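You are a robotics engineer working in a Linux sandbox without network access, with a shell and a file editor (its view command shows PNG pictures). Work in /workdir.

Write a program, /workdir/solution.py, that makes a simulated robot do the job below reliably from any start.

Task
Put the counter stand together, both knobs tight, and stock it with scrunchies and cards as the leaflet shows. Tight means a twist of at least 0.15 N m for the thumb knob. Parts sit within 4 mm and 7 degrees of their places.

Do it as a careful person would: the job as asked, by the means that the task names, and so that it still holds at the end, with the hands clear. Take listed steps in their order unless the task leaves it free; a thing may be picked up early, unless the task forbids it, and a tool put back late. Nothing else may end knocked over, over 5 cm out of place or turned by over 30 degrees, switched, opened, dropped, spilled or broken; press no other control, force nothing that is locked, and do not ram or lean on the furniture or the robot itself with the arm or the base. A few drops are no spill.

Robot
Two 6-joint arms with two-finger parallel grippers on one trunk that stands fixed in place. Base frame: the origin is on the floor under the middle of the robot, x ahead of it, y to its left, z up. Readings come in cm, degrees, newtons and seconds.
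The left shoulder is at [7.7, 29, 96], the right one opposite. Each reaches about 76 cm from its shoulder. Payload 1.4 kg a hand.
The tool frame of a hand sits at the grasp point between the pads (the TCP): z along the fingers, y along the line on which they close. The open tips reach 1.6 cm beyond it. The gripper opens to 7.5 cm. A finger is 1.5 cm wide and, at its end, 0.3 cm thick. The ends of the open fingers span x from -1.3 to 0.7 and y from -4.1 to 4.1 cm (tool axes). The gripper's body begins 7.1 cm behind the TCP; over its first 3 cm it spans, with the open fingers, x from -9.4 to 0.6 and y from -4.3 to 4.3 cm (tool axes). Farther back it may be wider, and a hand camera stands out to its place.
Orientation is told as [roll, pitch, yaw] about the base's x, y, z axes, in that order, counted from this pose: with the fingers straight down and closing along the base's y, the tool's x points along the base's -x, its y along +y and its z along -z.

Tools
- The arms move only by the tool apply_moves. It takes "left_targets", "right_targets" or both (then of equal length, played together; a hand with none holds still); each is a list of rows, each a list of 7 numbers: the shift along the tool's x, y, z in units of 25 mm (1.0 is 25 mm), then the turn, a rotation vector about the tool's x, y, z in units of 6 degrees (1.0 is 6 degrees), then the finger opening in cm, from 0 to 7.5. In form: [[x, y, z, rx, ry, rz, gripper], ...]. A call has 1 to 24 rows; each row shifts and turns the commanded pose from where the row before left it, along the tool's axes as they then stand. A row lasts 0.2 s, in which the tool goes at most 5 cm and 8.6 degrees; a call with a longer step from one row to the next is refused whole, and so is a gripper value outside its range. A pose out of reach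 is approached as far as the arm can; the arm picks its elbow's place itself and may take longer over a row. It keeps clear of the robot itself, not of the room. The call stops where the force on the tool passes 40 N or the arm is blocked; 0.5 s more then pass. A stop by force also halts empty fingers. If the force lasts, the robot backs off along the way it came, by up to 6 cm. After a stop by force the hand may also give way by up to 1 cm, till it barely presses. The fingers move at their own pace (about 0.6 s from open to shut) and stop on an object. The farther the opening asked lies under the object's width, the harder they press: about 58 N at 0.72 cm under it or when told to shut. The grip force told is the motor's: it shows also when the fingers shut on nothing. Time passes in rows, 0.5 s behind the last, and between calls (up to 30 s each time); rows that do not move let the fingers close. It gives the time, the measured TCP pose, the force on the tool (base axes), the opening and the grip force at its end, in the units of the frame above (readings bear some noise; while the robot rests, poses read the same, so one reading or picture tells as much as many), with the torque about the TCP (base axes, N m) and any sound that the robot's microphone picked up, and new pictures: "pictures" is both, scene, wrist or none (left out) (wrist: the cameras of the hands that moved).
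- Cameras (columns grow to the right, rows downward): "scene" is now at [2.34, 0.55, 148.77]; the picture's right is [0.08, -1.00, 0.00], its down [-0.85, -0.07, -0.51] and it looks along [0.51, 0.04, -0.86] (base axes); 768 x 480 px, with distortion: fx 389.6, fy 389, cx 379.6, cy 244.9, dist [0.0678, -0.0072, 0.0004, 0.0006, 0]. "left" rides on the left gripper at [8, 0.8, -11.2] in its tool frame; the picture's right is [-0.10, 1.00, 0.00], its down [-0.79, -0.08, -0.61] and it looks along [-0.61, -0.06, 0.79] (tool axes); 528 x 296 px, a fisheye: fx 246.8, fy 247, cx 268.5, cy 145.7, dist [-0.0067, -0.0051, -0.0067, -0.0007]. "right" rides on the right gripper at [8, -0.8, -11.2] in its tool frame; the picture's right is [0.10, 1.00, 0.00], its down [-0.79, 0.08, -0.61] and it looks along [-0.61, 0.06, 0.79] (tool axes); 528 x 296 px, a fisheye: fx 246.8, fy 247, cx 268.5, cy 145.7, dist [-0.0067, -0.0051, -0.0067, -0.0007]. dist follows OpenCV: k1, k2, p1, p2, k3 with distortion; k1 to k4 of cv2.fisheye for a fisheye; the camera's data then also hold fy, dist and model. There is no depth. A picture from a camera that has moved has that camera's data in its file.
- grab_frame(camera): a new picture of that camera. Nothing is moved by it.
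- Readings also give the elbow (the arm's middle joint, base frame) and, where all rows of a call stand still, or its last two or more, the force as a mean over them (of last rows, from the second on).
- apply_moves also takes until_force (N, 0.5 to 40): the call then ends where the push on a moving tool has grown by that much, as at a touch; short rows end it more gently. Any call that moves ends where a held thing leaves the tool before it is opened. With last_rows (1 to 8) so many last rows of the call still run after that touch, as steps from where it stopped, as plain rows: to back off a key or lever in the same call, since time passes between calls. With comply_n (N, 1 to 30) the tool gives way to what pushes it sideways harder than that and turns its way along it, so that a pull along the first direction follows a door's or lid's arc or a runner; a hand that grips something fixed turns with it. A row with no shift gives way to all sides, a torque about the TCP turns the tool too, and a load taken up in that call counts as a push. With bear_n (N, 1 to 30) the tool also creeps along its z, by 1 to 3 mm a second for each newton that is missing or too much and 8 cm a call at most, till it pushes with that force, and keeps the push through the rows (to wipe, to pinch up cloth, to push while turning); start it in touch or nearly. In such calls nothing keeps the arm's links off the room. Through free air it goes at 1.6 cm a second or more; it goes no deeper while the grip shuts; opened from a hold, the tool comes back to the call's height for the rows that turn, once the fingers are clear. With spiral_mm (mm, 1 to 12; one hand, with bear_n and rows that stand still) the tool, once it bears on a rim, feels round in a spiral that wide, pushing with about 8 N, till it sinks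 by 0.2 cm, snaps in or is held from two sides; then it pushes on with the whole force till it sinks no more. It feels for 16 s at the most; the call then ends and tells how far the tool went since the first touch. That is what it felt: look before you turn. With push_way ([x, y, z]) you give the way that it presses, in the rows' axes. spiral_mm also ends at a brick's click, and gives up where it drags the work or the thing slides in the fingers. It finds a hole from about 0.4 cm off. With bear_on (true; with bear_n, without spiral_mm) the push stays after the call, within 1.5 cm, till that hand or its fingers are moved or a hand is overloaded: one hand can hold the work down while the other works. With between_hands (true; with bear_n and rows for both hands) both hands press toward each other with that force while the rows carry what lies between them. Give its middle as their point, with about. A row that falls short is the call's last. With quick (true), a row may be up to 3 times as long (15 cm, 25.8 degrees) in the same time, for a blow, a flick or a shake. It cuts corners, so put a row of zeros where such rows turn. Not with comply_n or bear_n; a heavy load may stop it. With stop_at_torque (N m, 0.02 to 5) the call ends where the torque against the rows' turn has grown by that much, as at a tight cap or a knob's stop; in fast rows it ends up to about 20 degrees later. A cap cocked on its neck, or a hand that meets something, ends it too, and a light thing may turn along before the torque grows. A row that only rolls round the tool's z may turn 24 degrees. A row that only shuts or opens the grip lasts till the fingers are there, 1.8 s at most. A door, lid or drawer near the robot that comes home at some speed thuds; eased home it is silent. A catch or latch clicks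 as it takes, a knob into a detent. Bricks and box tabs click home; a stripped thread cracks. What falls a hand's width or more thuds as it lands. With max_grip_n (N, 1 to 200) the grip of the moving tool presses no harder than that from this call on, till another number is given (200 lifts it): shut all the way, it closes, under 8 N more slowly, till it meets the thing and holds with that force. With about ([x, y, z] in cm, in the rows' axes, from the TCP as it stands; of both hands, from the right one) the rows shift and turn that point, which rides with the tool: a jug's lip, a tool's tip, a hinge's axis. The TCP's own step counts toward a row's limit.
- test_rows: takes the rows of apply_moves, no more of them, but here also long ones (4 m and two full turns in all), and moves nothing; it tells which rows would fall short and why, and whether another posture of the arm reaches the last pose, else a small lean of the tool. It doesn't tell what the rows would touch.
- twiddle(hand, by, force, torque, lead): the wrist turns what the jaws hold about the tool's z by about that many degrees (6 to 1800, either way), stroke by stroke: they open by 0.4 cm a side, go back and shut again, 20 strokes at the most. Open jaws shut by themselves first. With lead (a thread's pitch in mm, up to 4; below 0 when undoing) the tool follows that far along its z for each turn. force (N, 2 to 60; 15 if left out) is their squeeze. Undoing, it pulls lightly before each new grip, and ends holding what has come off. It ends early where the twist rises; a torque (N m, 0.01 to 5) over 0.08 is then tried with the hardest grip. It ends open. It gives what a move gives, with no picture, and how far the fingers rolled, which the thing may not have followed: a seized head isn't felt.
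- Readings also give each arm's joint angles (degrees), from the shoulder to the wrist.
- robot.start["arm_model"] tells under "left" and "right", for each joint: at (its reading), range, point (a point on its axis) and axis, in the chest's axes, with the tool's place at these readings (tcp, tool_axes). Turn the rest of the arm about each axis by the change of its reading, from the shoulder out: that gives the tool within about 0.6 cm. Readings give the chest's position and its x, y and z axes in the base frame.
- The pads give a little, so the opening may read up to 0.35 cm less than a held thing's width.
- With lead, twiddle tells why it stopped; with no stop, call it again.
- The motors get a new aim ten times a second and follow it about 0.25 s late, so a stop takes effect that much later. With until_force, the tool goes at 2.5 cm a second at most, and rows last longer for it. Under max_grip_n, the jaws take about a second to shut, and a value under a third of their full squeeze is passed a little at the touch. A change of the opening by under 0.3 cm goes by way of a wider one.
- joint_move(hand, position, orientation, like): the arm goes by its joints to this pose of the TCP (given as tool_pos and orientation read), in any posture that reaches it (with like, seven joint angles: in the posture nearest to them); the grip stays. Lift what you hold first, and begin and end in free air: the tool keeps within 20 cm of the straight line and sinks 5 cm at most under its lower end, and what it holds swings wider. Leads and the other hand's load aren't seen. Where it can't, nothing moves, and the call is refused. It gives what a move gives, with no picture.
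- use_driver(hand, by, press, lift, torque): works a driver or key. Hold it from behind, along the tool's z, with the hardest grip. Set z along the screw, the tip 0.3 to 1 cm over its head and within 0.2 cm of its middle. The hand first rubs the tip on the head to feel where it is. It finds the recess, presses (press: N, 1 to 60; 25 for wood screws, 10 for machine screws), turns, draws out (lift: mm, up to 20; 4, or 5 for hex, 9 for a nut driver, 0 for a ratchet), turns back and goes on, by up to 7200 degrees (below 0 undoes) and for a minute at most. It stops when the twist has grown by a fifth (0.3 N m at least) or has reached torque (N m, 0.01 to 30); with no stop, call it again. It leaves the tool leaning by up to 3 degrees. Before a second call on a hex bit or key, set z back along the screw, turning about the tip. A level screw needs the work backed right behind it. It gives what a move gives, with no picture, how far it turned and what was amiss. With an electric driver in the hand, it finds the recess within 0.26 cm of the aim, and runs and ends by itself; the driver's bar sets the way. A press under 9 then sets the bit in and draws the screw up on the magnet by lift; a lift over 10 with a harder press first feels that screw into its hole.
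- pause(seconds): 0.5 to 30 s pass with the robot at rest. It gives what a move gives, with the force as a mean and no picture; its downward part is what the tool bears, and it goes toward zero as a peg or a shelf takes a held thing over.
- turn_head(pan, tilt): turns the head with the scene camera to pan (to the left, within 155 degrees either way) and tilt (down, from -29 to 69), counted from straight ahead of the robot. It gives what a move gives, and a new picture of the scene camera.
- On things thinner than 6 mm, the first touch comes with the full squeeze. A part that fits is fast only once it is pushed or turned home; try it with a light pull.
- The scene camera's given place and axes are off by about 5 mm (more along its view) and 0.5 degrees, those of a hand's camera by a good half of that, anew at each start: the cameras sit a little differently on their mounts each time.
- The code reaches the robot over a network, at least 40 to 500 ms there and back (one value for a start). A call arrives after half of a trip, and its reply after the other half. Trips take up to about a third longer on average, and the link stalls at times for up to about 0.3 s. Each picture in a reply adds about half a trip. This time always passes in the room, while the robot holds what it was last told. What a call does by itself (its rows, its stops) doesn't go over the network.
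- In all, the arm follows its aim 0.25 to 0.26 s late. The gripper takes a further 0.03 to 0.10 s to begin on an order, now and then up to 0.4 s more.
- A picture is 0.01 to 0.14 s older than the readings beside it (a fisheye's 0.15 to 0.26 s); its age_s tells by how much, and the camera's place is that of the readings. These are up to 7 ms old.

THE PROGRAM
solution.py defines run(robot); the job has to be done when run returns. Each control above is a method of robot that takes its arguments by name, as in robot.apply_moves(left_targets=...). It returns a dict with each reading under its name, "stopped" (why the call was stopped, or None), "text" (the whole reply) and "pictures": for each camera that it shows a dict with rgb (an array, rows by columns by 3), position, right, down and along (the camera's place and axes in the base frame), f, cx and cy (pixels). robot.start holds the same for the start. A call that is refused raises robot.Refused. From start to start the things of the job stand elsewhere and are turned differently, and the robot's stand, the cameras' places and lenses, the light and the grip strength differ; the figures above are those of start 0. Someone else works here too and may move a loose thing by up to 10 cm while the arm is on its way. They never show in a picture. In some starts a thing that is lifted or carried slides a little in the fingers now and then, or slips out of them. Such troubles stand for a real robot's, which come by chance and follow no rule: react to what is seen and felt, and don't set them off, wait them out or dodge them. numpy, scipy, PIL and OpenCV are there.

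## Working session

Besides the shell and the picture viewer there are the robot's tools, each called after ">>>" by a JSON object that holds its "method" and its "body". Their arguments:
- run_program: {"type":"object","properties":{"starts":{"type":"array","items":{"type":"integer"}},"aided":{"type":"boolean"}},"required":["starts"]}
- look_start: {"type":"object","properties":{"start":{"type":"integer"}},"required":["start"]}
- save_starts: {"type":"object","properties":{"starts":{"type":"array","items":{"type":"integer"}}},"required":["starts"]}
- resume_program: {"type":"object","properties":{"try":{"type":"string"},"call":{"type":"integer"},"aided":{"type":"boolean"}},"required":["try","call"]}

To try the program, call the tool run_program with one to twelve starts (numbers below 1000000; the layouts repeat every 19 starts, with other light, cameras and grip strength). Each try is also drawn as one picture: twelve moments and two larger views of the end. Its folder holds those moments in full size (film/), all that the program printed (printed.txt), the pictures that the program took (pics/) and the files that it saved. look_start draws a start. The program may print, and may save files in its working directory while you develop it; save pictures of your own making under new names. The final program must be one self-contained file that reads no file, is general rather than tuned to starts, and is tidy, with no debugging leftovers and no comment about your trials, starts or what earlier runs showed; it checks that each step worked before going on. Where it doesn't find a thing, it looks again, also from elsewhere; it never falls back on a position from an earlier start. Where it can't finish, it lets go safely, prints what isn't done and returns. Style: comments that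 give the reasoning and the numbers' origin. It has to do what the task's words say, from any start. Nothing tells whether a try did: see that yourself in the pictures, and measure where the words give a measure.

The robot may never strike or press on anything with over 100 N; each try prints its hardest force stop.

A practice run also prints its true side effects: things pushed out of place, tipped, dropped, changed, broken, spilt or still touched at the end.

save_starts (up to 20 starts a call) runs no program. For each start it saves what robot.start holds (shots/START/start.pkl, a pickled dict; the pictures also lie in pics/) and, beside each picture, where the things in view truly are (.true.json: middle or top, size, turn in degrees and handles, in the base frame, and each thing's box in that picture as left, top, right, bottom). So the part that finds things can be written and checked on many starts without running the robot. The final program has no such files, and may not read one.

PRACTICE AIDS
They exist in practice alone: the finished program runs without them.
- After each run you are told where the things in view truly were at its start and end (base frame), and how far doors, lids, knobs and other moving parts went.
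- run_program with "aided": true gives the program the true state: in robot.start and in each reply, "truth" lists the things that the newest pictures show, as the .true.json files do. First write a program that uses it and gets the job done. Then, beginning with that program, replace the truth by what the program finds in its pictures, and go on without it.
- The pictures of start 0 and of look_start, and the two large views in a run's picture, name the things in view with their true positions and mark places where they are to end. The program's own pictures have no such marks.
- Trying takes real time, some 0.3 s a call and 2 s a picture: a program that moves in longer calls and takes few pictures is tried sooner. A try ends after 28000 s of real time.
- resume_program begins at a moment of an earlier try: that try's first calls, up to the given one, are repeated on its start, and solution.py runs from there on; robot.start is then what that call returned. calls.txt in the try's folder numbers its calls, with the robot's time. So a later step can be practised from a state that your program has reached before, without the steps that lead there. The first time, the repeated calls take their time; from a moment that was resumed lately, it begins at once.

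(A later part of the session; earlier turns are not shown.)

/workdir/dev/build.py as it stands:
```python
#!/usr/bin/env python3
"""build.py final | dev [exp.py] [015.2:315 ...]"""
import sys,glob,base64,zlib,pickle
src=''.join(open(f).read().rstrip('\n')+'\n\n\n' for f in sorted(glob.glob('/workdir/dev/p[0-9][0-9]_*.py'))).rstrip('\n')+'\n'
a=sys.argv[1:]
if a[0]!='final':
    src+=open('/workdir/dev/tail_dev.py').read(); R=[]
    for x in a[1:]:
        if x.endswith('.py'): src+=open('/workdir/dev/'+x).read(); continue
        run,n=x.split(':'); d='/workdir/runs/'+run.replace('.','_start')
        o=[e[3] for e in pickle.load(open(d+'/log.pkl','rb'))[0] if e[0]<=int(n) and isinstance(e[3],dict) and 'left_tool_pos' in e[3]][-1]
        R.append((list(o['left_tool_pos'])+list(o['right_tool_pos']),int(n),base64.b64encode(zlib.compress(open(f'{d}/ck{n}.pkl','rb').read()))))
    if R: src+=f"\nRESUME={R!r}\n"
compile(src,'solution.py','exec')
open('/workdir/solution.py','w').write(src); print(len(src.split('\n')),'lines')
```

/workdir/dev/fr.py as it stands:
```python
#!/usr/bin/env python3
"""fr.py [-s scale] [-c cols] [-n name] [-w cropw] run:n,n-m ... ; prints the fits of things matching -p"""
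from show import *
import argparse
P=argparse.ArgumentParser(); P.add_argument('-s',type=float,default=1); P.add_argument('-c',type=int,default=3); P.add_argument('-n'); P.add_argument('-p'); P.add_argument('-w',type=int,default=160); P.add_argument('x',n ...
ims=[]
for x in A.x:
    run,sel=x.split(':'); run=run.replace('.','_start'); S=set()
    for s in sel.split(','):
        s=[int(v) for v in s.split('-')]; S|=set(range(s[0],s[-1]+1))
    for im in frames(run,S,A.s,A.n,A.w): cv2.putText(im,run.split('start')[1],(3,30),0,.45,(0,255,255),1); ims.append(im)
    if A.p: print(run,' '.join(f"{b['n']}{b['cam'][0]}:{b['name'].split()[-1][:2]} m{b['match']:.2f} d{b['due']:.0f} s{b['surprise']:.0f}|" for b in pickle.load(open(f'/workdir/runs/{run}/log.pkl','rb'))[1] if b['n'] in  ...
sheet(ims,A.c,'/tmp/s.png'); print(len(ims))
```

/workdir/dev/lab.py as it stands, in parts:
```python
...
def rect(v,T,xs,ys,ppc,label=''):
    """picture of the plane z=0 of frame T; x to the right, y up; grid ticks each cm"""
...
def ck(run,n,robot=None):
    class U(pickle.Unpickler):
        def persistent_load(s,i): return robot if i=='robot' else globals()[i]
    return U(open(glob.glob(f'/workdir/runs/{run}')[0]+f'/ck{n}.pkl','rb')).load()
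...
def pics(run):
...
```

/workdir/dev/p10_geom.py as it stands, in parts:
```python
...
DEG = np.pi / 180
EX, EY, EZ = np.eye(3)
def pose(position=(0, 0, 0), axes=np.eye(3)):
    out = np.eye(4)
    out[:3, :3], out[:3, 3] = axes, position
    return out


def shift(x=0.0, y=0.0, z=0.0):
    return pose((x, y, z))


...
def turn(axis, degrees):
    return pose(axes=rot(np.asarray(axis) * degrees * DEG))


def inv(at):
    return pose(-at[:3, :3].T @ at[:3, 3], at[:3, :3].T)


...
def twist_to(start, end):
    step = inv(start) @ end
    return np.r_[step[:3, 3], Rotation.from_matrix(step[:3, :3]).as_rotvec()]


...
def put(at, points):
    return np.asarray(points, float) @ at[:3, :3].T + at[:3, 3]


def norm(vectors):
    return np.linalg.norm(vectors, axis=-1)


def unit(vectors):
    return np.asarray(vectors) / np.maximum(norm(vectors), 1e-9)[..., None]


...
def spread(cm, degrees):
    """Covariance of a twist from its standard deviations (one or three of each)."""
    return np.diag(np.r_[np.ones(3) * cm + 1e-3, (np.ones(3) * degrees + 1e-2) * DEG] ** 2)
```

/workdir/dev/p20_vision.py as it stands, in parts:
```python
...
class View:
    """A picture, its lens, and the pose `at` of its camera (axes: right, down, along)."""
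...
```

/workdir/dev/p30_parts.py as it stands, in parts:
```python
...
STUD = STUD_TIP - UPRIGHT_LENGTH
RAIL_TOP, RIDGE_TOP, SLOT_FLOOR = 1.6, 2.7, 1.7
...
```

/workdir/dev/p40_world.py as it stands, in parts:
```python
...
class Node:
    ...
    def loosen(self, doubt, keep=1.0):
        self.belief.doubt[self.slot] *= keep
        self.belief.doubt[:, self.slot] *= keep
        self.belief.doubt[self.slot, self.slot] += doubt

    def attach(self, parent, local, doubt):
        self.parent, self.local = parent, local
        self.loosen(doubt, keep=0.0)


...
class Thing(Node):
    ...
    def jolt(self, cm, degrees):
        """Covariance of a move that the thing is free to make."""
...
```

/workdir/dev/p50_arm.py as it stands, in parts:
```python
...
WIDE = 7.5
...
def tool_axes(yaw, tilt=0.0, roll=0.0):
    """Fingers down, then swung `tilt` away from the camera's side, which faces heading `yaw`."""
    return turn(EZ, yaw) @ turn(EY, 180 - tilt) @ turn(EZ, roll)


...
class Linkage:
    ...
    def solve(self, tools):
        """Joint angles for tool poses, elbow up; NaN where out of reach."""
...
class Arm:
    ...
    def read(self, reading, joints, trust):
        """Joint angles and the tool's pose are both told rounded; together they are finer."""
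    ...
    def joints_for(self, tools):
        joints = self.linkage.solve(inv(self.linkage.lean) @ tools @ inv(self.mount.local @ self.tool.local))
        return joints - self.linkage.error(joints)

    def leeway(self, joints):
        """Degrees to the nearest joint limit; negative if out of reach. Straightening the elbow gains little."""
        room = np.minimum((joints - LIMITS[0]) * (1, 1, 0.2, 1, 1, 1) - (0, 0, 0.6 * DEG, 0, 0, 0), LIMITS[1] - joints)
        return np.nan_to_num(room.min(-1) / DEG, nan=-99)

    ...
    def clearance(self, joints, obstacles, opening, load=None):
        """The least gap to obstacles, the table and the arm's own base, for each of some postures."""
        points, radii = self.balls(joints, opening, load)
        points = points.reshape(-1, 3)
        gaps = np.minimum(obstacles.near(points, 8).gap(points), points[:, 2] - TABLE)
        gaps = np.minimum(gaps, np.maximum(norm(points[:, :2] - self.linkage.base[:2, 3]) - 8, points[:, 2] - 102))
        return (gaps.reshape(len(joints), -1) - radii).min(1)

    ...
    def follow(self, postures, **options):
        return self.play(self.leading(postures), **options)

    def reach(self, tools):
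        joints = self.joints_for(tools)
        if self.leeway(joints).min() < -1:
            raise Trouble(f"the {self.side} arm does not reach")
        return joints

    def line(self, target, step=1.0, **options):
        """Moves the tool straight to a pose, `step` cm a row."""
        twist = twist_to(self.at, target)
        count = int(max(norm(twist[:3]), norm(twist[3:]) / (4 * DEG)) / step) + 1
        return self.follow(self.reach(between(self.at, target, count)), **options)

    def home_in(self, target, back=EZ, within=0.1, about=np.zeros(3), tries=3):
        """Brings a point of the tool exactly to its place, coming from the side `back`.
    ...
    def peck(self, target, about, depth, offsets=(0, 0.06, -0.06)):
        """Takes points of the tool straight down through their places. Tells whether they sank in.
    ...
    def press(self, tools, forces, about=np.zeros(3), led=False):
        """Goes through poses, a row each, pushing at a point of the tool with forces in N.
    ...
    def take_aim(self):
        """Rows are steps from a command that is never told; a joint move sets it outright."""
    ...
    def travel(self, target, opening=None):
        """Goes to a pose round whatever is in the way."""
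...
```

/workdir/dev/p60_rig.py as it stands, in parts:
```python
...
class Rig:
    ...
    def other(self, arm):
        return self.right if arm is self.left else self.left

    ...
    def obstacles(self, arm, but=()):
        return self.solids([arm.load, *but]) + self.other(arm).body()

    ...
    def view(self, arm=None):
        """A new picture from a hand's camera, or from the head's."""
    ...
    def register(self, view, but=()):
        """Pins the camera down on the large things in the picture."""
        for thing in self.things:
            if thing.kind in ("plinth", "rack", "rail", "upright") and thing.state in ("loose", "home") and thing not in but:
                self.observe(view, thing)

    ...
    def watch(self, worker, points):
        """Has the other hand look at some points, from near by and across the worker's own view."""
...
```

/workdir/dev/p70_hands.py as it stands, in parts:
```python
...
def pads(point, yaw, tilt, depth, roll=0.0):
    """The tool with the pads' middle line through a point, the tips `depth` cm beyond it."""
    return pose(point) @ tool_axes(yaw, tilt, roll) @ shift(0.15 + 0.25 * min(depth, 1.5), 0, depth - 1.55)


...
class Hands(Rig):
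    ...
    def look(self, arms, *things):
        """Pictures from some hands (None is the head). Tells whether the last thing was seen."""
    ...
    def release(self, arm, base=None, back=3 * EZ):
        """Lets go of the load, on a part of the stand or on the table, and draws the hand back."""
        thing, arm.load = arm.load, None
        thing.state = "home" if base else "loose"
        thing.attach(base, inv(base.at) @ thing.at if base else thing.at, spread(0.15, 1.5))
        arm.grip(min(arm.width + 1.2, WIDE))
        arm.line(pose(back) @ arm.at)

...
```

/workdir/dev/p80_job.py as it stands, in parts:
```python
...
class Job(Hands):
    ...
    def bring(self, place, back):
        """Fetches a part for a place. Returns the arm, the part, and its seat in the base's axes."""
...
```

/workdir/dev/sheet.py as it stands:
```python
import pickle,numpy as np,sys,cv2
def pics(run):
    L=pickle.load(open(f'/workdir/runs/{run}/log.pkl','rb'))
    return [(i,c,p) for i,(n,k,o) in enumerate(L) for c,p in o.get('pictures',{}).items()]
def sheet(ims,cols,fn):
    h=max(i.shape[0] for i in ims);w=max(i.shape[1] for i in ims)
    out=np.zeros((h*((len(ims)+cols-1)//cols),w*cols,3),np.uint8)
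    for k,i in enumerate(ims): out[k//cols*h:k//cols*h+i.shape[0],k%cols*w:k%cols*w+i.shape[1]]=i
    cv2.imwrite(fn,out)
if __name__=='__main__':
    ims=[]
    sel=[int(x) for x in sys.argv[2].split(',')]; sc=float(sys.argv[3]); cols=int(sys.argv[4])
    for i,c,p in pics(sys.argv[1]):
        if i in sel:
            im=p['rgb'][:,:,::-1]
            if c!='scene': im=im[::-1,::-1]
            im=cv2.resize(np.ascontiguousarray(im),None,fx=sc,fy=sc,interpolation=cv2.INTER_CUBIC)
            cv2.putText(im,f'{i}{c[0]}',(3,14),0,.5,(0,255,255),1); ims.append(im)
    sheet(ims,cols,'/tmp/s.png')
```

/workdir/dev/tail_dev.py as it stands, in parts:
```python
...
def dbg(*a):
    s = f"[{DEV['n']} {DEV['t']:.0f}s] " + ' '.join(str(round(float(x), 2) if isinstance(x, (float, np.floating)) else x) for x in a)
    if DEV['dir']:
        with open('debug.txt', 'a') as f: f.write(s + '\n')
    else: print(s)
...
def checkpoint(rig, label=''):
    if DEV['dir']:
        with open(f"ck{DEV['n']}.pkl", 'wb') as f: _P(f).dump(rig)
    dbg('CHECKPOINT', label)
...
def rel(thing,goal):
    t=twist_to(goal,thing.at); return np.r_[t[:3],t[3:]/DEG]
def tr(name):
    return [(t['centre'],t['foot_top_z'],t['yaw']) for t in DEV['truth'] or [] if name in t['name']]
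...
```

>>> {"method": "run_program", "body": {"starts": [0,1,7,10,16,17], "aided": true}}

```text
start 0: the program ran to its end; ended at 633 s after 368 calls; force stops 0; side effects: none; picture: runs/023_start0/film.png
truly, at the start (base frame, cm): stand plinth middle [60.6, -7.7, 75.3], turned 87.0 degrees; stand upright middle [32.7, 9.7, 74.8], turned 90.0 degrees; scrunchie post middle [51.2, 9.9, 78.4], turned -93.0 degrees; stand upright middle [37.0, 8.2, 74.8], turned 96.0 degrees; scrunchie post middle [46.0, 3.3, 78.4], turned -109.0 degrees; hook rail middle [41.1, -15.8, 75.3], turned 90.0 degrees; header card middle [63.6, -38.5, 77.6], turned -90.0 degrees; hang card middle [55.0, -42.7, 78.8], turned -90.0 degrees; hang card middle [48.4, -34.3, 78.8], turned -90.0 degrees; hang card middle [48.4, -42.7, 78.8], turned -90.0 degrees; hang card middle [55.0, -34.3, 78.8], turned -90.0 degrees; stand scrunchie middle [46.4, 35.9, 74.7], turned -6.0 degrees; stand scrunchie middle [37.8, 26.1, 74.7], turned 178.0 degrees; stand scrunchie middle [69.0, 26.1, 74.7], turned 18.0 degrees; stand scrunchie middle [38.4, 41.0, 74.7], turned -4.0 degrees; stand scrunchie middle [55.5, 38.7, 74.7], turned 59.0 degrees
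truly, at the end (base frame, cm): stand plinth middle [38.2, -0.9, 75.3], turned -87.0 degrees; stand upright middle [40.3, 10.7, 83.4], turned -177.0 degrees; scrunchie post middle [37.3, -18.6, 79.2], turned 103.0 degrees; stand upright middle [41.6, -12.3, 83.4], turned -177.0 degrees; scrunchie post middle [35.4, 16.6, 79.2], turned 31.0 degrees; hook rail middle [38.2, -1.0, 90.9], turned -87.0 degrees; header card middle [63.6, -38.5, 77.6], turned -90.0 degrees; hang card middle [55.0, -42.7, 78.8], turned -90.0 degrees; hang card middle [48.4, -34.3, 78.8], turned -90.0 degrees; hang card middle [48.4, -42.7, 78.8], turned -90.0 degrees; hang card middle [55.0, -34.3, 78.8], turned -90.0 degrees; stand scrunchie middle [35.6, 16.5, 77.3], turned -49.0 degrees; stand scrunchie middle [35.6, 16.3, 78.7], turned 134.0 degrees; stand scrunchie middle [37.4, -18.8, 80.1], turned -20.0 degrees; stand scrunchie middle [37.6, -18.7, 77.3], turned -50.0 degrees; stand scrunchie middle [37.6, -18.8, 78.7], turned 14.0 degrees

start 1: the program ran to its end; ended at 766 s after 388 calls; force stops 0; side effects: none; picture: runs/023_start1/film.png
truly, at the start (base frame, cm): stand plinth middle [65.7, 3.4, 75.3], turned -88.0 degrees; stand upright middle [36.8, 13.7, 74.8], turned 108.0 degrees; scrunchie post middle [50.6, 20.1, 78.4], turned -70.0 degrees; stand upright middle [43.8, 18.0, 74.8], turned 90.0 degrees; scrunchie post middle [49.4, 10.3, 78.4], turned -94.0 degrees; hook rail middle [43.7, -4.3, 75.3], turned -2.0 degrees; header card middle [63.8, -36.0, 77.6], turned -118.0 degrees; hang card middle [54.2, -35.7, 78.8], turned -118.0 degrees; hang card middle [52.3, -25.2, 78.8], turned -118.0 degrees; hang card middle [48.4, -32.7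, 78.8], turned -118.0 degrees; hang card middle [58.1, -28.3, 78.8], turned -118.0 degrees; stand scrunchie middle [50.3, 26.8, 74.7], turned -162.0 degrees; stand scrunchie middle [78.1, 31.4, 74.7], turned -84.0 degrees; stand scrunchie middle [56.9, 43.5, 74.7], turned -158.0 degrees; stand scrunchie middle [62.9, 57.4, 74.7], turned -128.0 degrees; stand scrunchie middle [36.9, 41.4, 74.7], turned -145.0 degrees
truly, at the end (base frame, cm): stand plinth middle [40.7, 2.5, 75.3], turned -90.0 degrees; stand upright middle [43.6, 14.0, 83.4], turned -1.0 degrees; scrunchie post middle [39.2, 20.1, 79.2], turned -66.0 degrees; stand upright middle [43.5, -9.0, 83.4], turned 0.0 degrees; scrunchie post middle [39.0, -15.2, 79.2], turned -126.0 degrees; hook rail middle [40.9, 2.6, 90.9], turned -90.0 degrees; header card middle [63.8, -36.0, 77.6], turned -118.0 degrees; hang card middle [54.2, -35.7, 78.8], turned -118.0 degrees; hang card middle [52.3, -25.2, 78.8], turned -118.0 degrees; hang card middle [48.4, -32.7, 78.8], turned -118.0 degrees; hang card middle [58.1, -28.3, 78.8], turned -118.0 degrees; stand scrunchie middle [39.2, 20.0, 77.3], turned 158.0 degrees; stand scrunchie middle [39.5, 20.0, 78.7], turned -87.0 degrees; stand scrunchie middle [38.8, -15.1, 80.1], turned 143.0 degrees; stand scrunchie middle [39.1, -15.4, 77.3], turned 159.0 degrees; stand scrunchie middle [39.2, -15.4, 78.7], turned 172.0 degrees

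start 7: the program ran to its end; ended at 770 s after 350 calls; force stops 0; side effects: none; picture: runs/023_start7/film.png
truly, at the start (base frame, cm): stand plinth middle [64.0, -0.6, 75.3], turned -83.0 degrees; stand upright middle [37.7, 11.5, 74.8], turned 95.0 degrees; scrunchie post middle [53.1, 4.8, 78.4], turned -126.0 degrees; stand upright middle [42.5, 13.7, 74.8], turned 93.0 degrees; scrunchie post middle [48.5, 10.4, 78.4], turned -111.0 degrees; hook rail middle [45.1, -10.1, 75.3], turned -91.0 degrees; header card middle [65.6, -33.4, 77.6], turned -91.0 degrees; hang card middle [56.9, -37.4, 78.8], turned -91.0 degrees; hang card middle [50.4, -28.9, 78.8], turned -91.0 degrees; hang card middle [50.3, -37.3, 78.8], turned -91.0 degrees; hang card middle [57.0, -29.0, 78.8], turned -91.0 degrees; stand scrunchie middle [45.7, 37.8, 74.7], turned -81.0 degrees; stand scrunchie middle [40.3, 28.7, 74.7], turned 80.0 degrees; stand scrunchie middle [67.6, 37.2, 74.7], turned 36.0 degrees; stand scrunchie middle [39.1, 46.9, 74.7], turned 151.0 degrees; stand scrunchie middle [54.0, 47.2, 74.7], turned 134.0 degrees
truly, at the end (base frame, cm): stand plinth middle [39.5, 2.6, 75.3], turned -85.0 degrees; stand upright middle [41.3, 14.2, 83.4], turned 5.0 degrees; scrunchie post middle [39.3, -15.1, 79.2], turned -136.0 degrees; stand upright middle [43.3, -8.7, 83.4], turned 5.0 degrees; scrunchie post middle [36.2, 19.9, 79.2], turned -96.0 degrees; hook rail middle [39.5, 2.5, 90.9], turned -85.0 degrees; hang card middle [50.4, -28.9, 78.8], turned -91.0 degrees; hang card middle [50.3, -37.3, 78.8], turned -91.0 degrees; hang card middle [57.0, -29.0, 78.8], turned -91.0 degrees; stand scrunchie middle [36.1, 19.7, 77.3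], turned -138.0 degrees; stand scrunchie middle [36.4, 19.7, 78.7], turned 68.0 degrees; stand scrunchie middle [39.6, -15.2, 80.1], turned 9.0 degrees; stand scrunchie middle [39.5, -15.2, 77.3], turned 93.0 degrees; stand scrunchie middle [39.6, -15.3, 78.7], turned 93.0 degrees; stand scrunchie middle [36.5, 19.7, 80.1], turned -146.0 degrees; thumb knob middle [43.7, -48.3, 74.9], turned -120.0 degrees

start 10: the program ran to its end; ended at 684 s after 365 calls; force stops 0; side effects: none; picture: runs/023_start10/film.png
truly, at the start (base frame, cm): stand plinth middle [56.3, 2.6, 75.3], turned 85.0 degrees; stand upright middle [31.3, 11.4, 74.8], turned 80.0 degrees; scrunchie post middle [44.1, 21.9, 78.4], turned -100.0 degrees; stand upright middle [39.5, 19.4, 74.8], turned 93.0 degrees; scrunchie post middle [44.1, 14.1, 78.4], turned -119.0 degrees; hook rail middle [41.5, -4.9, 75.3], turned -88.0 degrees; header card middle [53.3, -30.7, 77.6], turned -96.0 degrees; hang card middle [44.3, -34.0, 78.8], turned -96.0 degrees; hang card middle [38.5, -25.0, 78.8], turned -96.0 degrees; hang card middle [37.7, -33.3, 78.8], turned -96.0 degrees; hang card middle [45.1, -25.7, 78.8], turned -96.0 degrees; stand scrunchie middle [67.5, 51.6, 74.7], turned -139.0 degrees; stand scrunchie middle [38.9, 36.6, 74.7], turned 44.0 degrees; stand scrunchie middle [31.2, 51.7, 74.7], turned -85.0 degrees; stand scrunchie middle [54.3, 53.3, 74.7], turned -89.0 degrees; stand scrunchie middle [69.6, 34.1, 74.7], turned -76.0 degrees
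truly, at the end (base frame, cm): stand plinth middle [41.7, 2.8, 75.3], turned -88.0 degrees; stand upright middle [44.0, 14.4, 83.4], turned -178.0 degrees; scrunchie post middle [40.7, -14.9, 79.2], turned 93.0 degrees; stand upright middle [44.9, -8.6, 83.4], turned -178.0 degrees; scrunchie post middle [39.3, 20.3, 79.2], turned 38.0 degrees; hook rail middle [41.7, 2.7, 90.9], turned -88.0 degrees; header card middle [53.3, -30.7, 77.6], turned -96.0 degrees; hang card middle [44.3, -34.0, 78.8], turned -96.0 degrees; hang card middle [38.5, -25.0, 78.8], turned -96.0 degrees; hang card middle [37.7, -33.3, 78.8], turned -96.0 degrees; hang card middle [45.1, -25.7, 78.8], turned -96.0 degrees; stand scrunchie middle [39.6, 20.1, 77.3], turned -166.0 degrees; stand scrunchie middle [39.4, 20.2, 78.7], turned 2.0 degrees; stand scrunchie middle [39.6, 20.2, 80.1], turned -159.0 degrees; stand scrunchie middle [40.9, -15.1, 77.3], turned -147.0 degrees; stand scrunchie middle [41.0, -15.1, 78.7], turned -104.0 degrees

start 16: the program ran to its end; ended at 630 s after 341 calls; force stops 0; side effects: none; picture: runs/023_start16/film.png
truly, at the start (base frame, cm): stand plinth middle [64.5, -5.6, 75.3], turned -92.0 degrees; stand upright middle [33.5, 4.1, 74.8], turned 97.0 degrees; scrunchie post middle [54.3, 7.3, 78.4], turned -97.0 degrees; stand upright middle [44.6, 9.4, 74.8], turned 97.0 degrees; scrunchie post middle [49.6, -3.2, 78.4], turned -61.0 degrees; hook rail middle [41.9, -19.6, 75.3], turned -87.0 degrees; header card middle [69.6, -43.2, 77.6], turned -105.0 degrees; hang card middle [60.2, -45.1, 78.8], turned -105.0 degrees; hang card middle [56.0, -35.3, 78.8], turned -105.0 degrees; hang card middle [53.8, -43.4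, 78.8], turned -105.0 degrees; hang card middle [62.3, -37.0, 78.8], turned -105.0 degrees; stand scrunchie middle [58.6, 30.4, 74.7], turned 115.0 degrees; stand scrunchie middle [45.9, 28.5, 74.7], turned 168.0 degrees; stand scrunchie middle [73.4, 25.6, 74.7], turned -55.0 degrees; stand scrunchie middle [68.9, 41.0, 74.7], turned -155.0 degrees; stand scrunchie middle [44.0, 40.6, 74.7], turned 54.0 degrees
truly, at the end (base frame, cm): stand plinth middle [40.1, 1.4, 75.3], turned -92.0 degrees; stand upright middle [43.4, 12.7, 83.4], turned -2.0 degrees; scrunchie post middle [39.2, 18.9, 79.2], turned -91.0 degrees; stand upright middle [42.4, -10.2, 83.4], turned -2.0 degrees; scrunchie post middle [37.7, -16.2, 79.2], turned -76.0 degrees; hook rail middle [40.1, 1.5, 90.9], turned -92.0 degrees; hang card middle [56.0, -35.3, 78.8], turned -105.0 degrees; hang card middle [62.3, -37.0, 78.8], turned -105.0 degrees; stand scrunchie middle [39.3, 18.8, 77.3], turned 83.0 degrees; stand scrunchie middle [39.5, 18.8, 78.7], turned 137.0 degrees; stand scrunchie middle [38.0, -16.2, 80.1], turned -79.0 degrees; stand scrunchie middle [38.0, -16.3, 77.3], turned 158.0 degrees; stand scrunchie middle [37.9, -16.2, 78.7], turned 7.0 degrees; stand scrunchie middle [39.5, 18.9, 80.1], turned -104.0 degrees; thumb knob middle [38.5, -52.6, 74.9], turned 100.0 degrees

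start 17: the program ran to its end; ended at 587 s after 338 calls; force stops 0; side effects: none; picture: runs/023_start17/film.png
truly, at the start (base frame, cm): stand plinth middle [59.2, 15.3, 75.3], turned -86.0 degrees; stand upright middle [31.0, 34.6, 74.8], turned 70.0 degrees; scrunchie post middle [47.7, 34.9, 78.4], turned -62.0 degrees; stand upright middle [39.5, 25.7, 74.8], turned 85.0 degrees; scrunchie post middle [45.1, 20.1, 78.4], turned -55.0 degrees; hook rail middle [35.7, 2.4, 75.3], turned -140.0 degrees; header card middle [64.2, -19.4, 77.6], turned -92.0 degrees; hang card middle [55.4, -23.4, 78.8], turned -92.0 degrees; hang card middle [49.1, -14.8, 78.8], turned -92.0 degrees; hang card middle [48.8, -23.2, 78.8], turned -92.0 degrees; hang card middle [55.7, -15.0, 78.8], turned -92.0 degrees; stand scrunchie middle [46.6, 61.8, 74.7], turned 77.0 degrees; stand scrunchie middle [34.0, 50.3, 74.7], turned 167.0 degrees; stand scrunchie middle [56.6, 42.5, 74.7], turned 101.0 degrees; stand scrunchie middle [55.7, 57.6, 74.7], turned -167.0 degrees; stand scrunchie middle [71.0, 45.8, 74.7], turned 91.0 degrees
truly, at the end (base frame, cm): stand plinth middle [35.9, 7.3, 75.3], turned -90.0 degrees; stand upright middle [38.7, -4.2, 83.4], turned 0.0 degrees; scrunchie post middle [34.3, -10.4, 79.2], turned -76.0 degrees; stand upright middle [38.8, 18.8, 83.4], turned -1.0 degrees; scrunchie post middle [34.2, 24.9, 79.2], turned -46.0 degrees; hook rail middle [36.0, 7.3, 90.9], turned -90.0 degrees; header card middle [64.2, -19.4, 77.6], turned -92.0 degrees; hang card middle [55.4, -23.4, 78.8], turned -92.0 degrees; hang card middle [49.1, -14.8, 78.8], turned -92.0 degrees; hang card middle [48.8, -23.2, 78.8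], turned -92.0 degrees; hang card middle [55.7, -15.0, 78.8], turned -92.0 degrees; stand scrunchie middle [34.1, 24.9, 77.3], turned 16.0 degrees; stand scrunchie middle [34.2, 24.6, 78.7], turned 75.0 degrees; stand scrunchie middle [34.1, -10.4, 80.1], turned -3.0 degrees; stand scrunchie middle [34.4, -10.4, 77.3], turned 134.0 degrees; stand scrunchie middle [34.6, -10.5, 78.7], turned 40.0 degrees
```

```bash
cd /workdir/runs; for d in 023_*; do echo "$d pecks $(grep -c pecked $d/debug.txt) $(grep -E 'TROUBLE|REFUSED|CHECKPOINT (end|rail)' $d/debug.txt | cut -c1-100| tr '\n' ' ')"; done; grep -h " > " 023*/debug.txt | cut -d' ' -f3- | cut -c1-150 | sort | uniq -c | sort -rn | head
```

```text
023_start0 pecks 3 [331 566s] CHECKPOINT rail [368 633s] CHECKPOINT end 
023_start1 pecks 4 [134 262s] TROUBLE the white rail is not where it was [341 670s] CHECKPOINT rail [388 764s] CHECKPOINT end 
023_start10 pecks 1 [332 625s] CHECKPOINT rail [365 684s] CHECKPOINT end 
023_start16 pecks 1 [150 276s] TROUBLE the white scrunchie is not where it was [308 568s] CHECKPOINT rail [341 629s] CHECKPOINT end 
023_start17 pecks 1 [221 391s] TROUBLE the pink scrunchie is not where it was [304 533s] CHECKPOINT rail [338 587s] CHECKPOINT end 
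023_start7 pecks 4 [108 236s] TROUBLE the white upright is not where it was [303 664s] CHECKPOINT rail [350 768s] CHECKPOINT end 
```

```bash
cd /workdir/dev; cat > e9.py <<'E'
def experiment(self):
    place=self.places[12]; proud=STUD-RAIL_TOP
    arm,knob,seat=self.bring(place,(proud+1.5)*EZ)
    yaws=np.arange(-180,181,6)
    def at(up,yaw): return self.rail.at@seat@shift(z=up)@turn(EZ,yaw)@inv(knob.local)
    ok=arm.leeway(arm.joints_for(np.array([at(proud+1.3,y) for y in yaws])))>3
    dbg('range',yaws[ok]); hi=0
    while ok[yaws==hi+6]: hi+=6
    lo=0
    while ok[yaws==lo-6]: lo-=6
    arm.follow(arm.reach(np.array([at(proud+1.3,y) for y in range(0,hi+1,6)])))
    eyes=[arm]+self.watch(arm,put(place.at,[(0,0,-1),(0,0,3)]))
    for _ in range(2):
        knob.loosen(knob.jolt(0.1,3)); self.look(eyes,knob); dbg('knob',rel(knob,self.rail.at@seat@turn(EZ,hi)),tr('knob'),arm.width)
        arm.home_in(at(proud+.4,hi),about=knob.local[:3,3])
    self.exp=(arm,knob,seat,hi,lo,eyes); checkpoint(self,'above')
    dbg(arm.peck(at(proud,hi),knob.local[:3,3],0.5,(0,)))
    self.look(eyes,knob); dbg('knob',rel(knob,self.rail.at@seat@turn(EZ,hi)),tr('knob'),tr('upright'))
    for ys in np.array_split(np.arange(hi,lo-1,-4),3):
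        arm.press([at(proud-.2,y) for y in ys],-3*EZ,knob.local[:3,3],led=True)
        self.look(eyes,knob); dbg('knob',rel(knob,self.rail.at@seat@turn(EZ,ys[-1])),tr('knob'),tr('upright'),arm.torque)
    checkpoint(self,'turned')
E
./build.py dev e9.py 023.16:341
```

```text
1999 lines
```

>>> {"method": "resume_program", "body": {"try": "023_start16", "call": 341, "aided": true}}

```text
start 16: the program ran to its end; ended at 686 s after 36 calls; force stops 0; side effects: stand knob is still touched; stand knob does not stay where it was left; picture: runs/024_start16/film.png
truly, at the start (base frame, cm): stand plinth middle [64.5, -5.6, 75.3], turned -92.0 degrees; stand upright middle [33.5, 4.1, 74.8], turned 97.0 degrees; scrunchie post middle [54.3, 7.3, 78.4], turned -97.0 degrees; stand upright middle [44.6, 9.4, 74.8], turned 97.0 degrees; scrunchie post middle [49.6, -3.2, 78.4], turned -61.0 degrees; hook rail middle [41.9, -19.6, 75.3], turned -87.0 degrees; header card middle [69.6, -43.2, 77.6], turned -105.0 degrees; hang card middle [60.2, -45.1, 78.8], turned -105.0 degrees; hang card middle [56.0, -35.3, 78.8], turned -105.0 degrees; hang card middle [53.8, -43.4, 78.8], turned -105.0 degrees; hang card middle [62.3, -37.0, 78.8], turned -105.0 degrees; stand scrunchie middle [58.6, 30.4, 74.7], turned 115.0 degrees; stand scrunchie middle [45.9, 28.5, 74.7], turned 168.0 degrees; stand scrunchie middle [73.4, 25.6, 74.7], turned -55.0 degrees; stand scrunchie middle [68.9, 41.0, 74.7], turned -155.0 degrees; stand scrunchie middle [44.0, 40.6, 74.7], turned 54.0 degrees
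truly, at the end (base frame, cm): stand plinth middle [40.1, 1.4, 75.3], turned -92.0 degrees; stand upright middle [43.4, 12.7, 83.4], turned -2.0 degrees; scrunchie post middle [39.2, 18.9, 79.2], turned -91.0 degrees; stand upright middle [42.4, -10.2, 83.4], turned -3.0 degrees; scrunchie post middle [37.7, -16.2, 79.2], turned -76.0 degrees; hook rail middle [40.1, 1.5, 90.9], turned -93.0 degrees; header card middle [69.6, -43.2, 77.6], turned -105.0 degrees; hang card middle [60.2, -45.1, 78.8], turned -105.0 degrees; hang card middle [56.0, -35.3, 78.8], turned -105.0 degrees; hang card middle [53.8, -43.4, 78.8], turned -105.0 degrees; hang card middle [62.3, -37.0, 78.8], turned -105.0 degrees; stand scrunchie middle [39.3, 18.8, 77.3], turned 83.0 degrees; stand scrunchie middle [39.5, 18.8, 78.7], turned 137.0 degrees; stand scrunchie middle [38.0, -16.2, 80.1], turned -79.0 degrees; stand scrunchie middle [38.0, -16.3, 77.3], turned 158.0 degrees; stand scrunchie middle [37.9, -16.2, 78.7], turned 7.0 degrees
```

```bash
cd /workdir/runs; cat 024*/debug.txt | cut -d' ' -f1,3- | cut -c1-260
```

```text
[351 range [-138 -132 -126    0    6   12   18   24]
[355 knob [ 0.17  0.05  2.41  0.82 -3.06  0.02] [] 2.52
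[359 knob [ 0.11  0.01  1.4   0.19 -1.55  0.21] [] 2.52
[361 CHECKPOINT above
[365   rehearsed [-0.05  0.12  0.1 ] -0.0 0.12
[366   pecked 0 [ 0.07  0.27 -0.13]
[366 False
[368 knob [-0.11  0.09  0.7   0.64 -0.24  0.02] [] [([43.4, 12.8, 83.4], [74.8, 92.0], -2.0), ([42.5, -10.2, 83.4], [74.8, 92.0], -2.0)]
[371 knob [-0.11  0.08  0.7   0.59 -0.54  0.26] [] [([43.4, 12.8, 83.4], [74.8, 92.0], -2.0), ([42.4, -10.2, 83.4], [74.8, 92.0], -2.0)] [-0.04 -0.11  0.02]
[374 knob [-0.1   0.13  0.7   0.69 -0.75  0.4 ] [] [([43.4, 12.7, 83.4], [74.8, 92.0], -2.0), ([42.4, -10.2, 83.4], [74.8, 92.0], -3.0)] [-0.12 -0.03  0.09]
[377 knob [-0.06  0.12  0.72  0.77 -0.22 -0.02] [] [([43.4, 12.7, 83.4], [74.8, 92.0], -2.0), ([42.4, -10.2, 83.4], [74.8, 92.0], -3.0)] [ 0.   -0.02  0.08]
[377 CHECKPOINT turned
[377 cpu 3.56
```

```bash
cd /workdir/dev; ./E <<'E'
sub("2.4, 4.4, tilt / 4, 30) for tilt in (0, 15, 30, 40)],","2.5, 4.4, abs(tilt - 14) / 3, 30)\n             for tilt in (0, 14, 25, 35, 45)],")
E
./build.py dev e9.py 023.16:341
```

```text
2000 lines
```

>>> {"method": "resume_program", "body": {"try": "023_start16", "call": 341, "aided": true}}

```text
start 16: the program ran to its end; ended at 698 s after 38 calls; force stops 0; side effects: stand knob is still touched; picture: runs/025_start16/film.png
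truly, at the start (base frame, cm): stand plinth middle [64.5, -5.6, 75.3], turned -92.0 degrees; stand upright middle [33.5, 4.1, 74.8], turned 97.0 degrees; scrunchie post middle [54.3, 7.3, 78.4], turned -97.0 degrees; stand upright middle [44.6, 9.4, 74.8], turned 97.0 degrees; scrunchie post middle [49.6, -3.2, 78.4], turned -61.0 degrees; hook rail middle [41.9, -19.6, 75.3], turned -87.0 degrees; header card middle [69.6, -43.2, 77.6], turned -105.0 degrees; hang card middle [60.2, -45.1, 78.8], turned -105.0 degrees; hang card middle [56.0, -35.3, 78.8], turned -105.0 degrees; hang card middle [53.8, -43.4, 78.8], turned -105.0 degrees; hang card middle [62.3, -37.0, 78.8], turned -105.0 degrees; stand scrunchie middle [58.6, 30.4, 74.7], turned 115.0 degrees; stand scrunchie middle [45.9, 28.5, 74.7], turned 168.0 degrees; stand scrunchie middle [73.4, 25.6, 74.7], turned -55.0 degrees; stand scrunchie middle [68.9, 41.0, 74.7], turned -155.0 degrees; stand scrunchie middle [44.0, 40.6, 74.7], turned 54.0 degrees
truly, at the end (base frame, cm): stand plinth middle [40.1, 1.4, 75.3], turned -92.0 degrees; stand upright middle [43.3, 12.8, 83.4], turned -2.0 degrees; scrunchie post middle [39.2, 18.9, 79.2], turned -91.0 degrees; stand upright middle [42.3, -10.2, 83.4], turned -5.0 degrees; scrunchie post middle [37.7, -16.2, 79.2], turned -76.0 degrees; hook rail middle [40.0, 1.6, 90.9], turned -93.0 degrees; header card middle [69.6, -43.2, 77.6], turned -105.0 degrees; hang card middle [56.0, -35.3, 78.8], turned -105.0 degrees; hang card middle [53.8, -43.4, 78.8], turned -105.0 degrees; hang card middle [62.3, -37.0, 78.8], turned -105.0 degrees; stand scrunchie middle [39.3, 18.8, 77.3], turned 83.0 degrees; stand scrunchie middle [39.5, 18.8, 78.7],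 turned 137.0 degrees; stand scrunchie middle [38.0, -16.2, 80.1], turned -79.0 degrees; stand scrunchie middle [38.0, -16.3, 77.3], turned 158.0 degrees; stand scrunchie middle [37.9, -16.2, 78.7], turned 7.0 degrees; stand scrunchie middle [39.5, 18.9, 80.1], turned -104.0 degrees
```

```bash
cd /workdir/runs; cat 025*/debug.txt | cut -d' ' -f1,3- | cut -c1-260; n=$(grep "CHECKPOINT turned" 025*/debug.txt | cut -c2-4); a=$(grep "CHECKPOINT above" 025*/debug.txt | cut -c2-4); cd ../dev; ./fr.py -s 4 -c 3 -n knob -w 130 025.16:$((a-4))-$((a+9)),$((n-1))-$n
```

```text
[351 range [-78 -72 -66 -60 -54 -48 -42 -36 -30 -24 -18 -12  -6   0   6  12  18  24  30  36  42  48  54  60  66  72  78]
[355 knob [ 0.03  0.02  2.26 -0.22  0.51  0.04] [] 2.47
[358 knob [-0.24  0.05  1.23 -0.14 -1.6  -0.01] [([42.4, -10.3, 93.3], [92.3, 94.3], -112.0), ([38.5, -52.6, 74.9], [74.0, 75.9], 100.0)] 2.47
[360 CHECKPOINT above
[366   rehearsed [ 0.08 -0.03 -0.31] 0.06 -0.06
[367   rehearsed [ 0.05 -0.02  0.15] 0.04 -0.05
[368   pecked 0 [-0.07 -0.08 -0.13]
[368 False
[370 knob [-0.11  0.04  0.72 -0.28 14.82 -0.04] [([42.3, -10.0, 92.7], [91.8, 93.7], -113.0), ([38.5, -52.6, 74.9], [74.0, 75.9], 100.0)] [([43.4, 12.8, 83.4], [74.8, 92.0], -2.0), ([42.3, -10.2, 83.4], [74.8, 92.0], -2.0)]
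[373 knob [-0.06 -0.17  0.79 -0.7   0.36 -0.07] [([42.5, -10.4, 92.7], [91.8, 93.7], -166.0)] [([43.4, 12.7, 83.4], [74.8, 92.0], -2.0), ([42.5, -10.3, 83.4], [74.8, 92.0], -5.0)] [-0.05  0.03  0.13]
[376 knob [ 0.83 -0.11  0.32  0.11 -6.15  0.35] [] [([43.4, 12.6, 83.4], [74.8, 92.0], -2.0), ([42.4, -10.4, 83.4], [74.8, 92.0], -5.0)] [-0.02 -0.04  0.11]
[379 knob [ 0.73  0.04  0.21  0.96 -0.6  -0.1 ] [] [([43.3, 12.8, 83.4], [74.8, 92.0], -2.0), ([42.3, -10.2, 83.4], [74.8, 92.0], -5.0)] [ 0.04 -0.09  0.08]
[379 CHECKPOINT turned
[379 cpu 3.88
5
```

View /tmp/s.png

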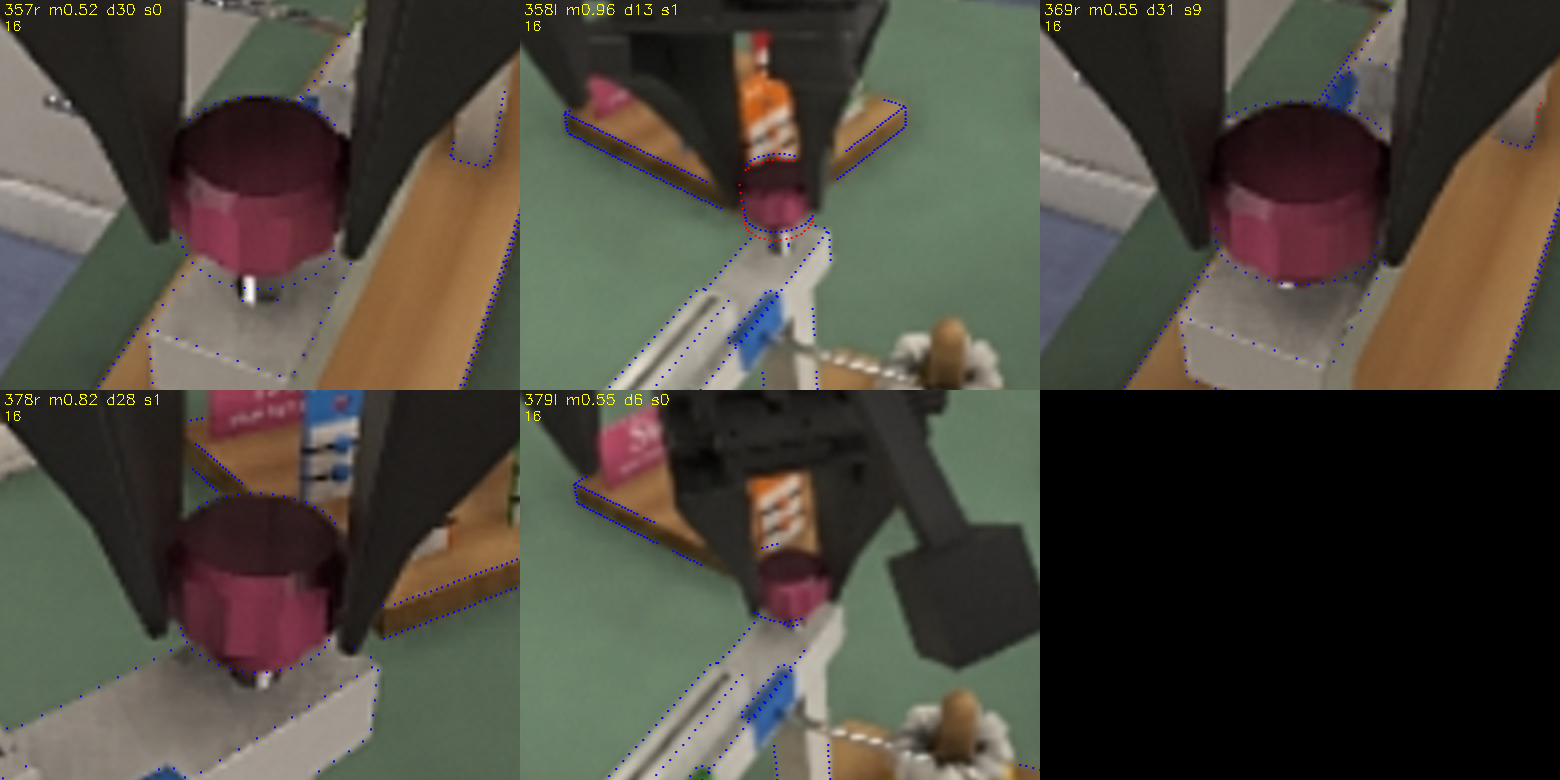

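```bash
cd /workdir/dev; cat > e10.py <<'E'
def experiment(self):
    arm,knob,seat,hi,lo,eyes=self.exp; o=self.other(arm); proud=0.8
    self.rail.attach(self.plinth,self.places[10].local,spread(.2,.5))
    grip=pads((0,0,1.4),0,14,0.8)
    def at(up,yaw): return self.rail.at@seat@shift(z=up)@turn(EZ,yaw)@grip
    self.release(arm,self.rail,4*EZ); knob.attach(self.rail,seat@shift(z=.7),spread(.05,1))
    def side():
        for yaw,tilt,away in itertools.product((-50,-60,-40),(50,44,38),(17,20,24)):
            t=pose(knob.centre)@tool_axes(yaw,tilt)@pose(-o.camera.local[:3,3]-away*unit((-0.5,0,0.87)))
            j=o.joints_for(t[None])
            if o.leeway(j)[0]>2 and o.clearance(j,self.obstacles(o),WIDE)[0]>1.5: o.travel(t); return
    side(); self.register(self.view(o)); checkpoint(self,'side'); dbg(tr('knob'))
    self.register(self.view(arm))
    up=0.7
    arm.line(at(up,lo),.6)
    for i in range(24):
        arm.take_aim()
        arm.follow(arm.reach(np.array([at(up,y) for y in np.linspace(lo,hi,21)])))
        arm.grip(0,max_grip_n=30); w=arm.width
        r=arm.follow(arm.reach(np.array([at(up-.1,y) for y in np.linspace(hi,lo,23)])),stop_at_torque=0.2)
        t=arm.torque; e=twist_to(at(up,lo),arm.at); q=(arm.linkage.solve(arm.aim)-arm.linkage.read)/DEG
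        arm.grip(3.6)
        if i%3==0 or r['stopped']: self.view(o)
        dbg(i,w,t,e[:3],e[3:]/DEG,q,tr('knob')[:1] if i%3==0 or r['stopped'] else '',r['stopped'])
        checkpoint(self)
        if r['stopped'] and i>2: break
        up=max(up-.04,0.1)
E
./build.py dev e10.py 025.16:379
```

```text
2005 lines
```

>>> {"method": "resume_program", "body": {"try": "025_start16", "call": 379, "aided": true}}

```text
start 16: the program ran to its end; ended at 916 s after 67 calls; force stops 0; side effects: none; picture: runs/026_start16/film.png
truly, at the start (base frame, cm): stand plinth middle [64.5, -5.6, 75.3], turned -92.0 degrees; stand upright middle [33.5, 4.1, 74.8], turned 97.0 degrees; scrunchie post middle [54.3, 7.3, 78.4], turned -97.0 degrees; stand upright middle [44.6, 9.4, 74.8], turned 97.0 degrees; scrunchie post middle [49.6, -3.2, 78.4], turned -61.0 degrees; hook rail middle [41.9, -19.6, 75.3], turned -87.0 degrees; header card middle [69.6, -43.2, 77.6], turned -105.0 degrees; hang card middle [60.2, -45.1, 78.8], turned -105.0 degrees; hang card middle [56.0, -35.3, 78.8], turned -105.0 degrees; hang card middle [53.8, -43.4, 78.8], turned -105.0 degrees; hang card middle [62.3, -37.0, 78.8], turned -105.0 degrees; stand scrunchie middle [58.6, 30.4, 74.7], turned 115.0 degrees; stand scrunchie middle [45.9, 28.5, 74.7], turned 168.0 degrees; stand scrunchie middle [73.4, 25.6, 74.7], turned -55.0 degrees; stand scrunchie middle [68.9, 41.0, 74.7], turned -155.0 degrees; stand scrunchie middle [44.0, 40.6, 74.7], turned 54.0 degrees
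truly, at the end (base frame, cm): stand plinth middle [40.1, 1.3, 75.3], turned -92.0 degrees; stand upright middle [43.4, 12.7, 83.4], turned -3.0 degrees; scrunchie post middle [39.2, 18.9, 79.2], turned -92.0 degrees; stand upright middle [42.4, -10.3, 83.4], turned -5.0 degrees; scrunchie post middle [37.6, -16.2, 79.2], turned -76.0 degrees; hook rail middle [40.2, 1.3, 90.9], turned -92.0 degrees; header card middle [69.6, -43.2, 77.6], turned -105.0 degrees; hang card middle [60.2, -45.1, 78.8], turned -105.0 degrees; hang card middle [56.0, -35.3, 78.8], turned -105.0 degrees; hang card middle [53.8, -43.4, 78.8], turned -105.0 degrees; hang card middle [62.3, -37.0, 78.8], turned -105.0 degrees; stand scrunchie middle [39.3, 18.8, 77.3], turned 83.0 degrees; stand scrunchie middle [39.5, 18.8, 78.7], turned 137.0 degrees; stand scrunchie middle [38.0, -16.2, 80.1], turned -79.0 degrees; stand scrunchie middle [37.9, -16.4, 77.3], turned 158.0 degrees; stand scrunchie middle [37.9, -16.2, 78.7], turned 7.0 degrees
```

```bash
cd /workdir/runs; cat 026*/debug.txt | grep -v "CHECKPOINT $" | cut -d' ' -f1,3- | cut -c1-260; n=$(grep "CHECKPOINT side" 026*/debug.txt | cut -c2-4); cd ../dev; cat > /tmp/a.py <<E
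exec(open('/workdir/dev/lab.py').read())
r=ck('026_start16',$n); k=r.exp[1]; ims=[]
P=[(n,o['pictures']['left']) for n,name,kk,o in pics('026_start16') if 'left' in o.get('pictures',{}) and name=='grab_frame']
for n,p in (P[0],P[-1]):
    v=View(p); v.at=r.left.camera.at
    d=unit((k.centre-v.at[:3,3])*(1,1,0)); T=pose(r.places[12].at[:3,3],np.c_[np.cross(d,EZ),EZ,-d]); print(unit(k.centre-v.at[:3,3]),norm(k.centre-v.at[:3,3]))
    ims.append(rect(v,T,(-3,3),(-2,4),100,str(n)))
sheet(ims,2,'/tmp/s.png')
E
python3 /tmp/a.py
```

```text
[382 CHECKPOINT side
[382 []
[389 0 2.45 [ 0.06 -0.05  0.06] [-0.03  0.1   0.17] [-0.58  0.16  0.21] [ 0.3   0.77 -0.83  1.03 -0.57  0.45] [] None
[393 1 2.48 [ 0.14 -0.07  0.06] [0.07 0.08 0.15] [-0.78  0.24  0.09] [ 0.23  1.03 -1.25  1.36 -0.68  0.54]  None
[397 2 2.53 [0.12 0.01 0.12] [0.   0.17 0.19] [-0.77  0.33  0.13] [ 0.33  0.75 -0.86  1.24 -0.77  0.59]  None
[402 3 2.5 [ 0.17 -0.07  0.08] [0.05 0.17 0.18] [-0.98  0.46  0.11] [ 0.34  0.96 -1.22  1.58 -0.95  0.66] [] None
[406 4 2.48 [ 0.13 -0.04  0.05] [0.07 0.18 0.27] [-0.83  0.53 -0.01] [ 0.34  0.73 -1.05  1.46 -0.98  0.75]  None
[410 5 2.44 [ 0.22 -0.05  0.05] [0.09 0.1  0.21] [-0.89  0.72  0.32] [ 0.41  1.04 -1.43  1.57 -1.18  0.49]  None
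[415 6 2.5 [ 0.18 -0.04  0.05] [0.15 0.07 0.19] [-1.03  0.7  -0.09] [ 0.34  1.22 -1.73  1.81 -1.19  0.86] [] None
[419 7 2.51 [ 0.13 -0.06  0.06] [0.15 0.05 0.27] [-0.77  0.94 -0.04] [ 0.43  0.94 -1.45  1.52 -1.37  0.84]  None
[423 8 2.53 [ 0.2  -0.08  0.07] [0.2  0.07 0.24] [-0.88  0.82  0.22] [ 0.32  1.11 -1.67  1.68 -1.28  0.5 ]  None
[428 9 2.54 [ 0.18 -0.11  0.06] [0.23 0.03 0.18] [-1.17  0.85  0.1 ] [ 0.31  1.51 -2.2   2.1  -1.37  0.67] [] None
[432 10 2.5 [ 0.16 -0.06  0.08] [0.25 0.02 0.2 ] [-0.75  0.95  0.18] [ 0.29  1.09 -1.58  1.45 -1.37  0.47]  None
[436 11 2.54 [ 0.13 -0.09  0.03] [ 0.18 -0.07  0.22] [-1.39  0.91  0.2 ] [ 0.46  1.96 -2.98  2.66 -1.48  0.76]  None
[441 12 2.53 [ 0.16 -0.21  0.18] [ 0.19 -0.08  0.25] [-1.3   0.71 -0.2 ] [ 0.36  1.86 -2.88  2.58 -1.27  1.05] [] None
[444   > apply_moves stopped in row 20 (right hand): the held thing left the tool; the commanded pose is now the measured one
[446 13 2.48 [-0.05 -0.11 -0.09] [ 0.64 -0.9  -0.22] [ -9.02   2.24 -32.76] [ 0.    0.04 -0.06  0.06 -0.    0.02] [] stopped in row 20 (right hand): the held thing left the tool; the commanded pose is now the measured one
[446 cpu 1.46
[ 0.4  -0.7  -0.59] 34.495911882435045
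[ 0.4  -0.7  -0.59] 34.495911882435045
```

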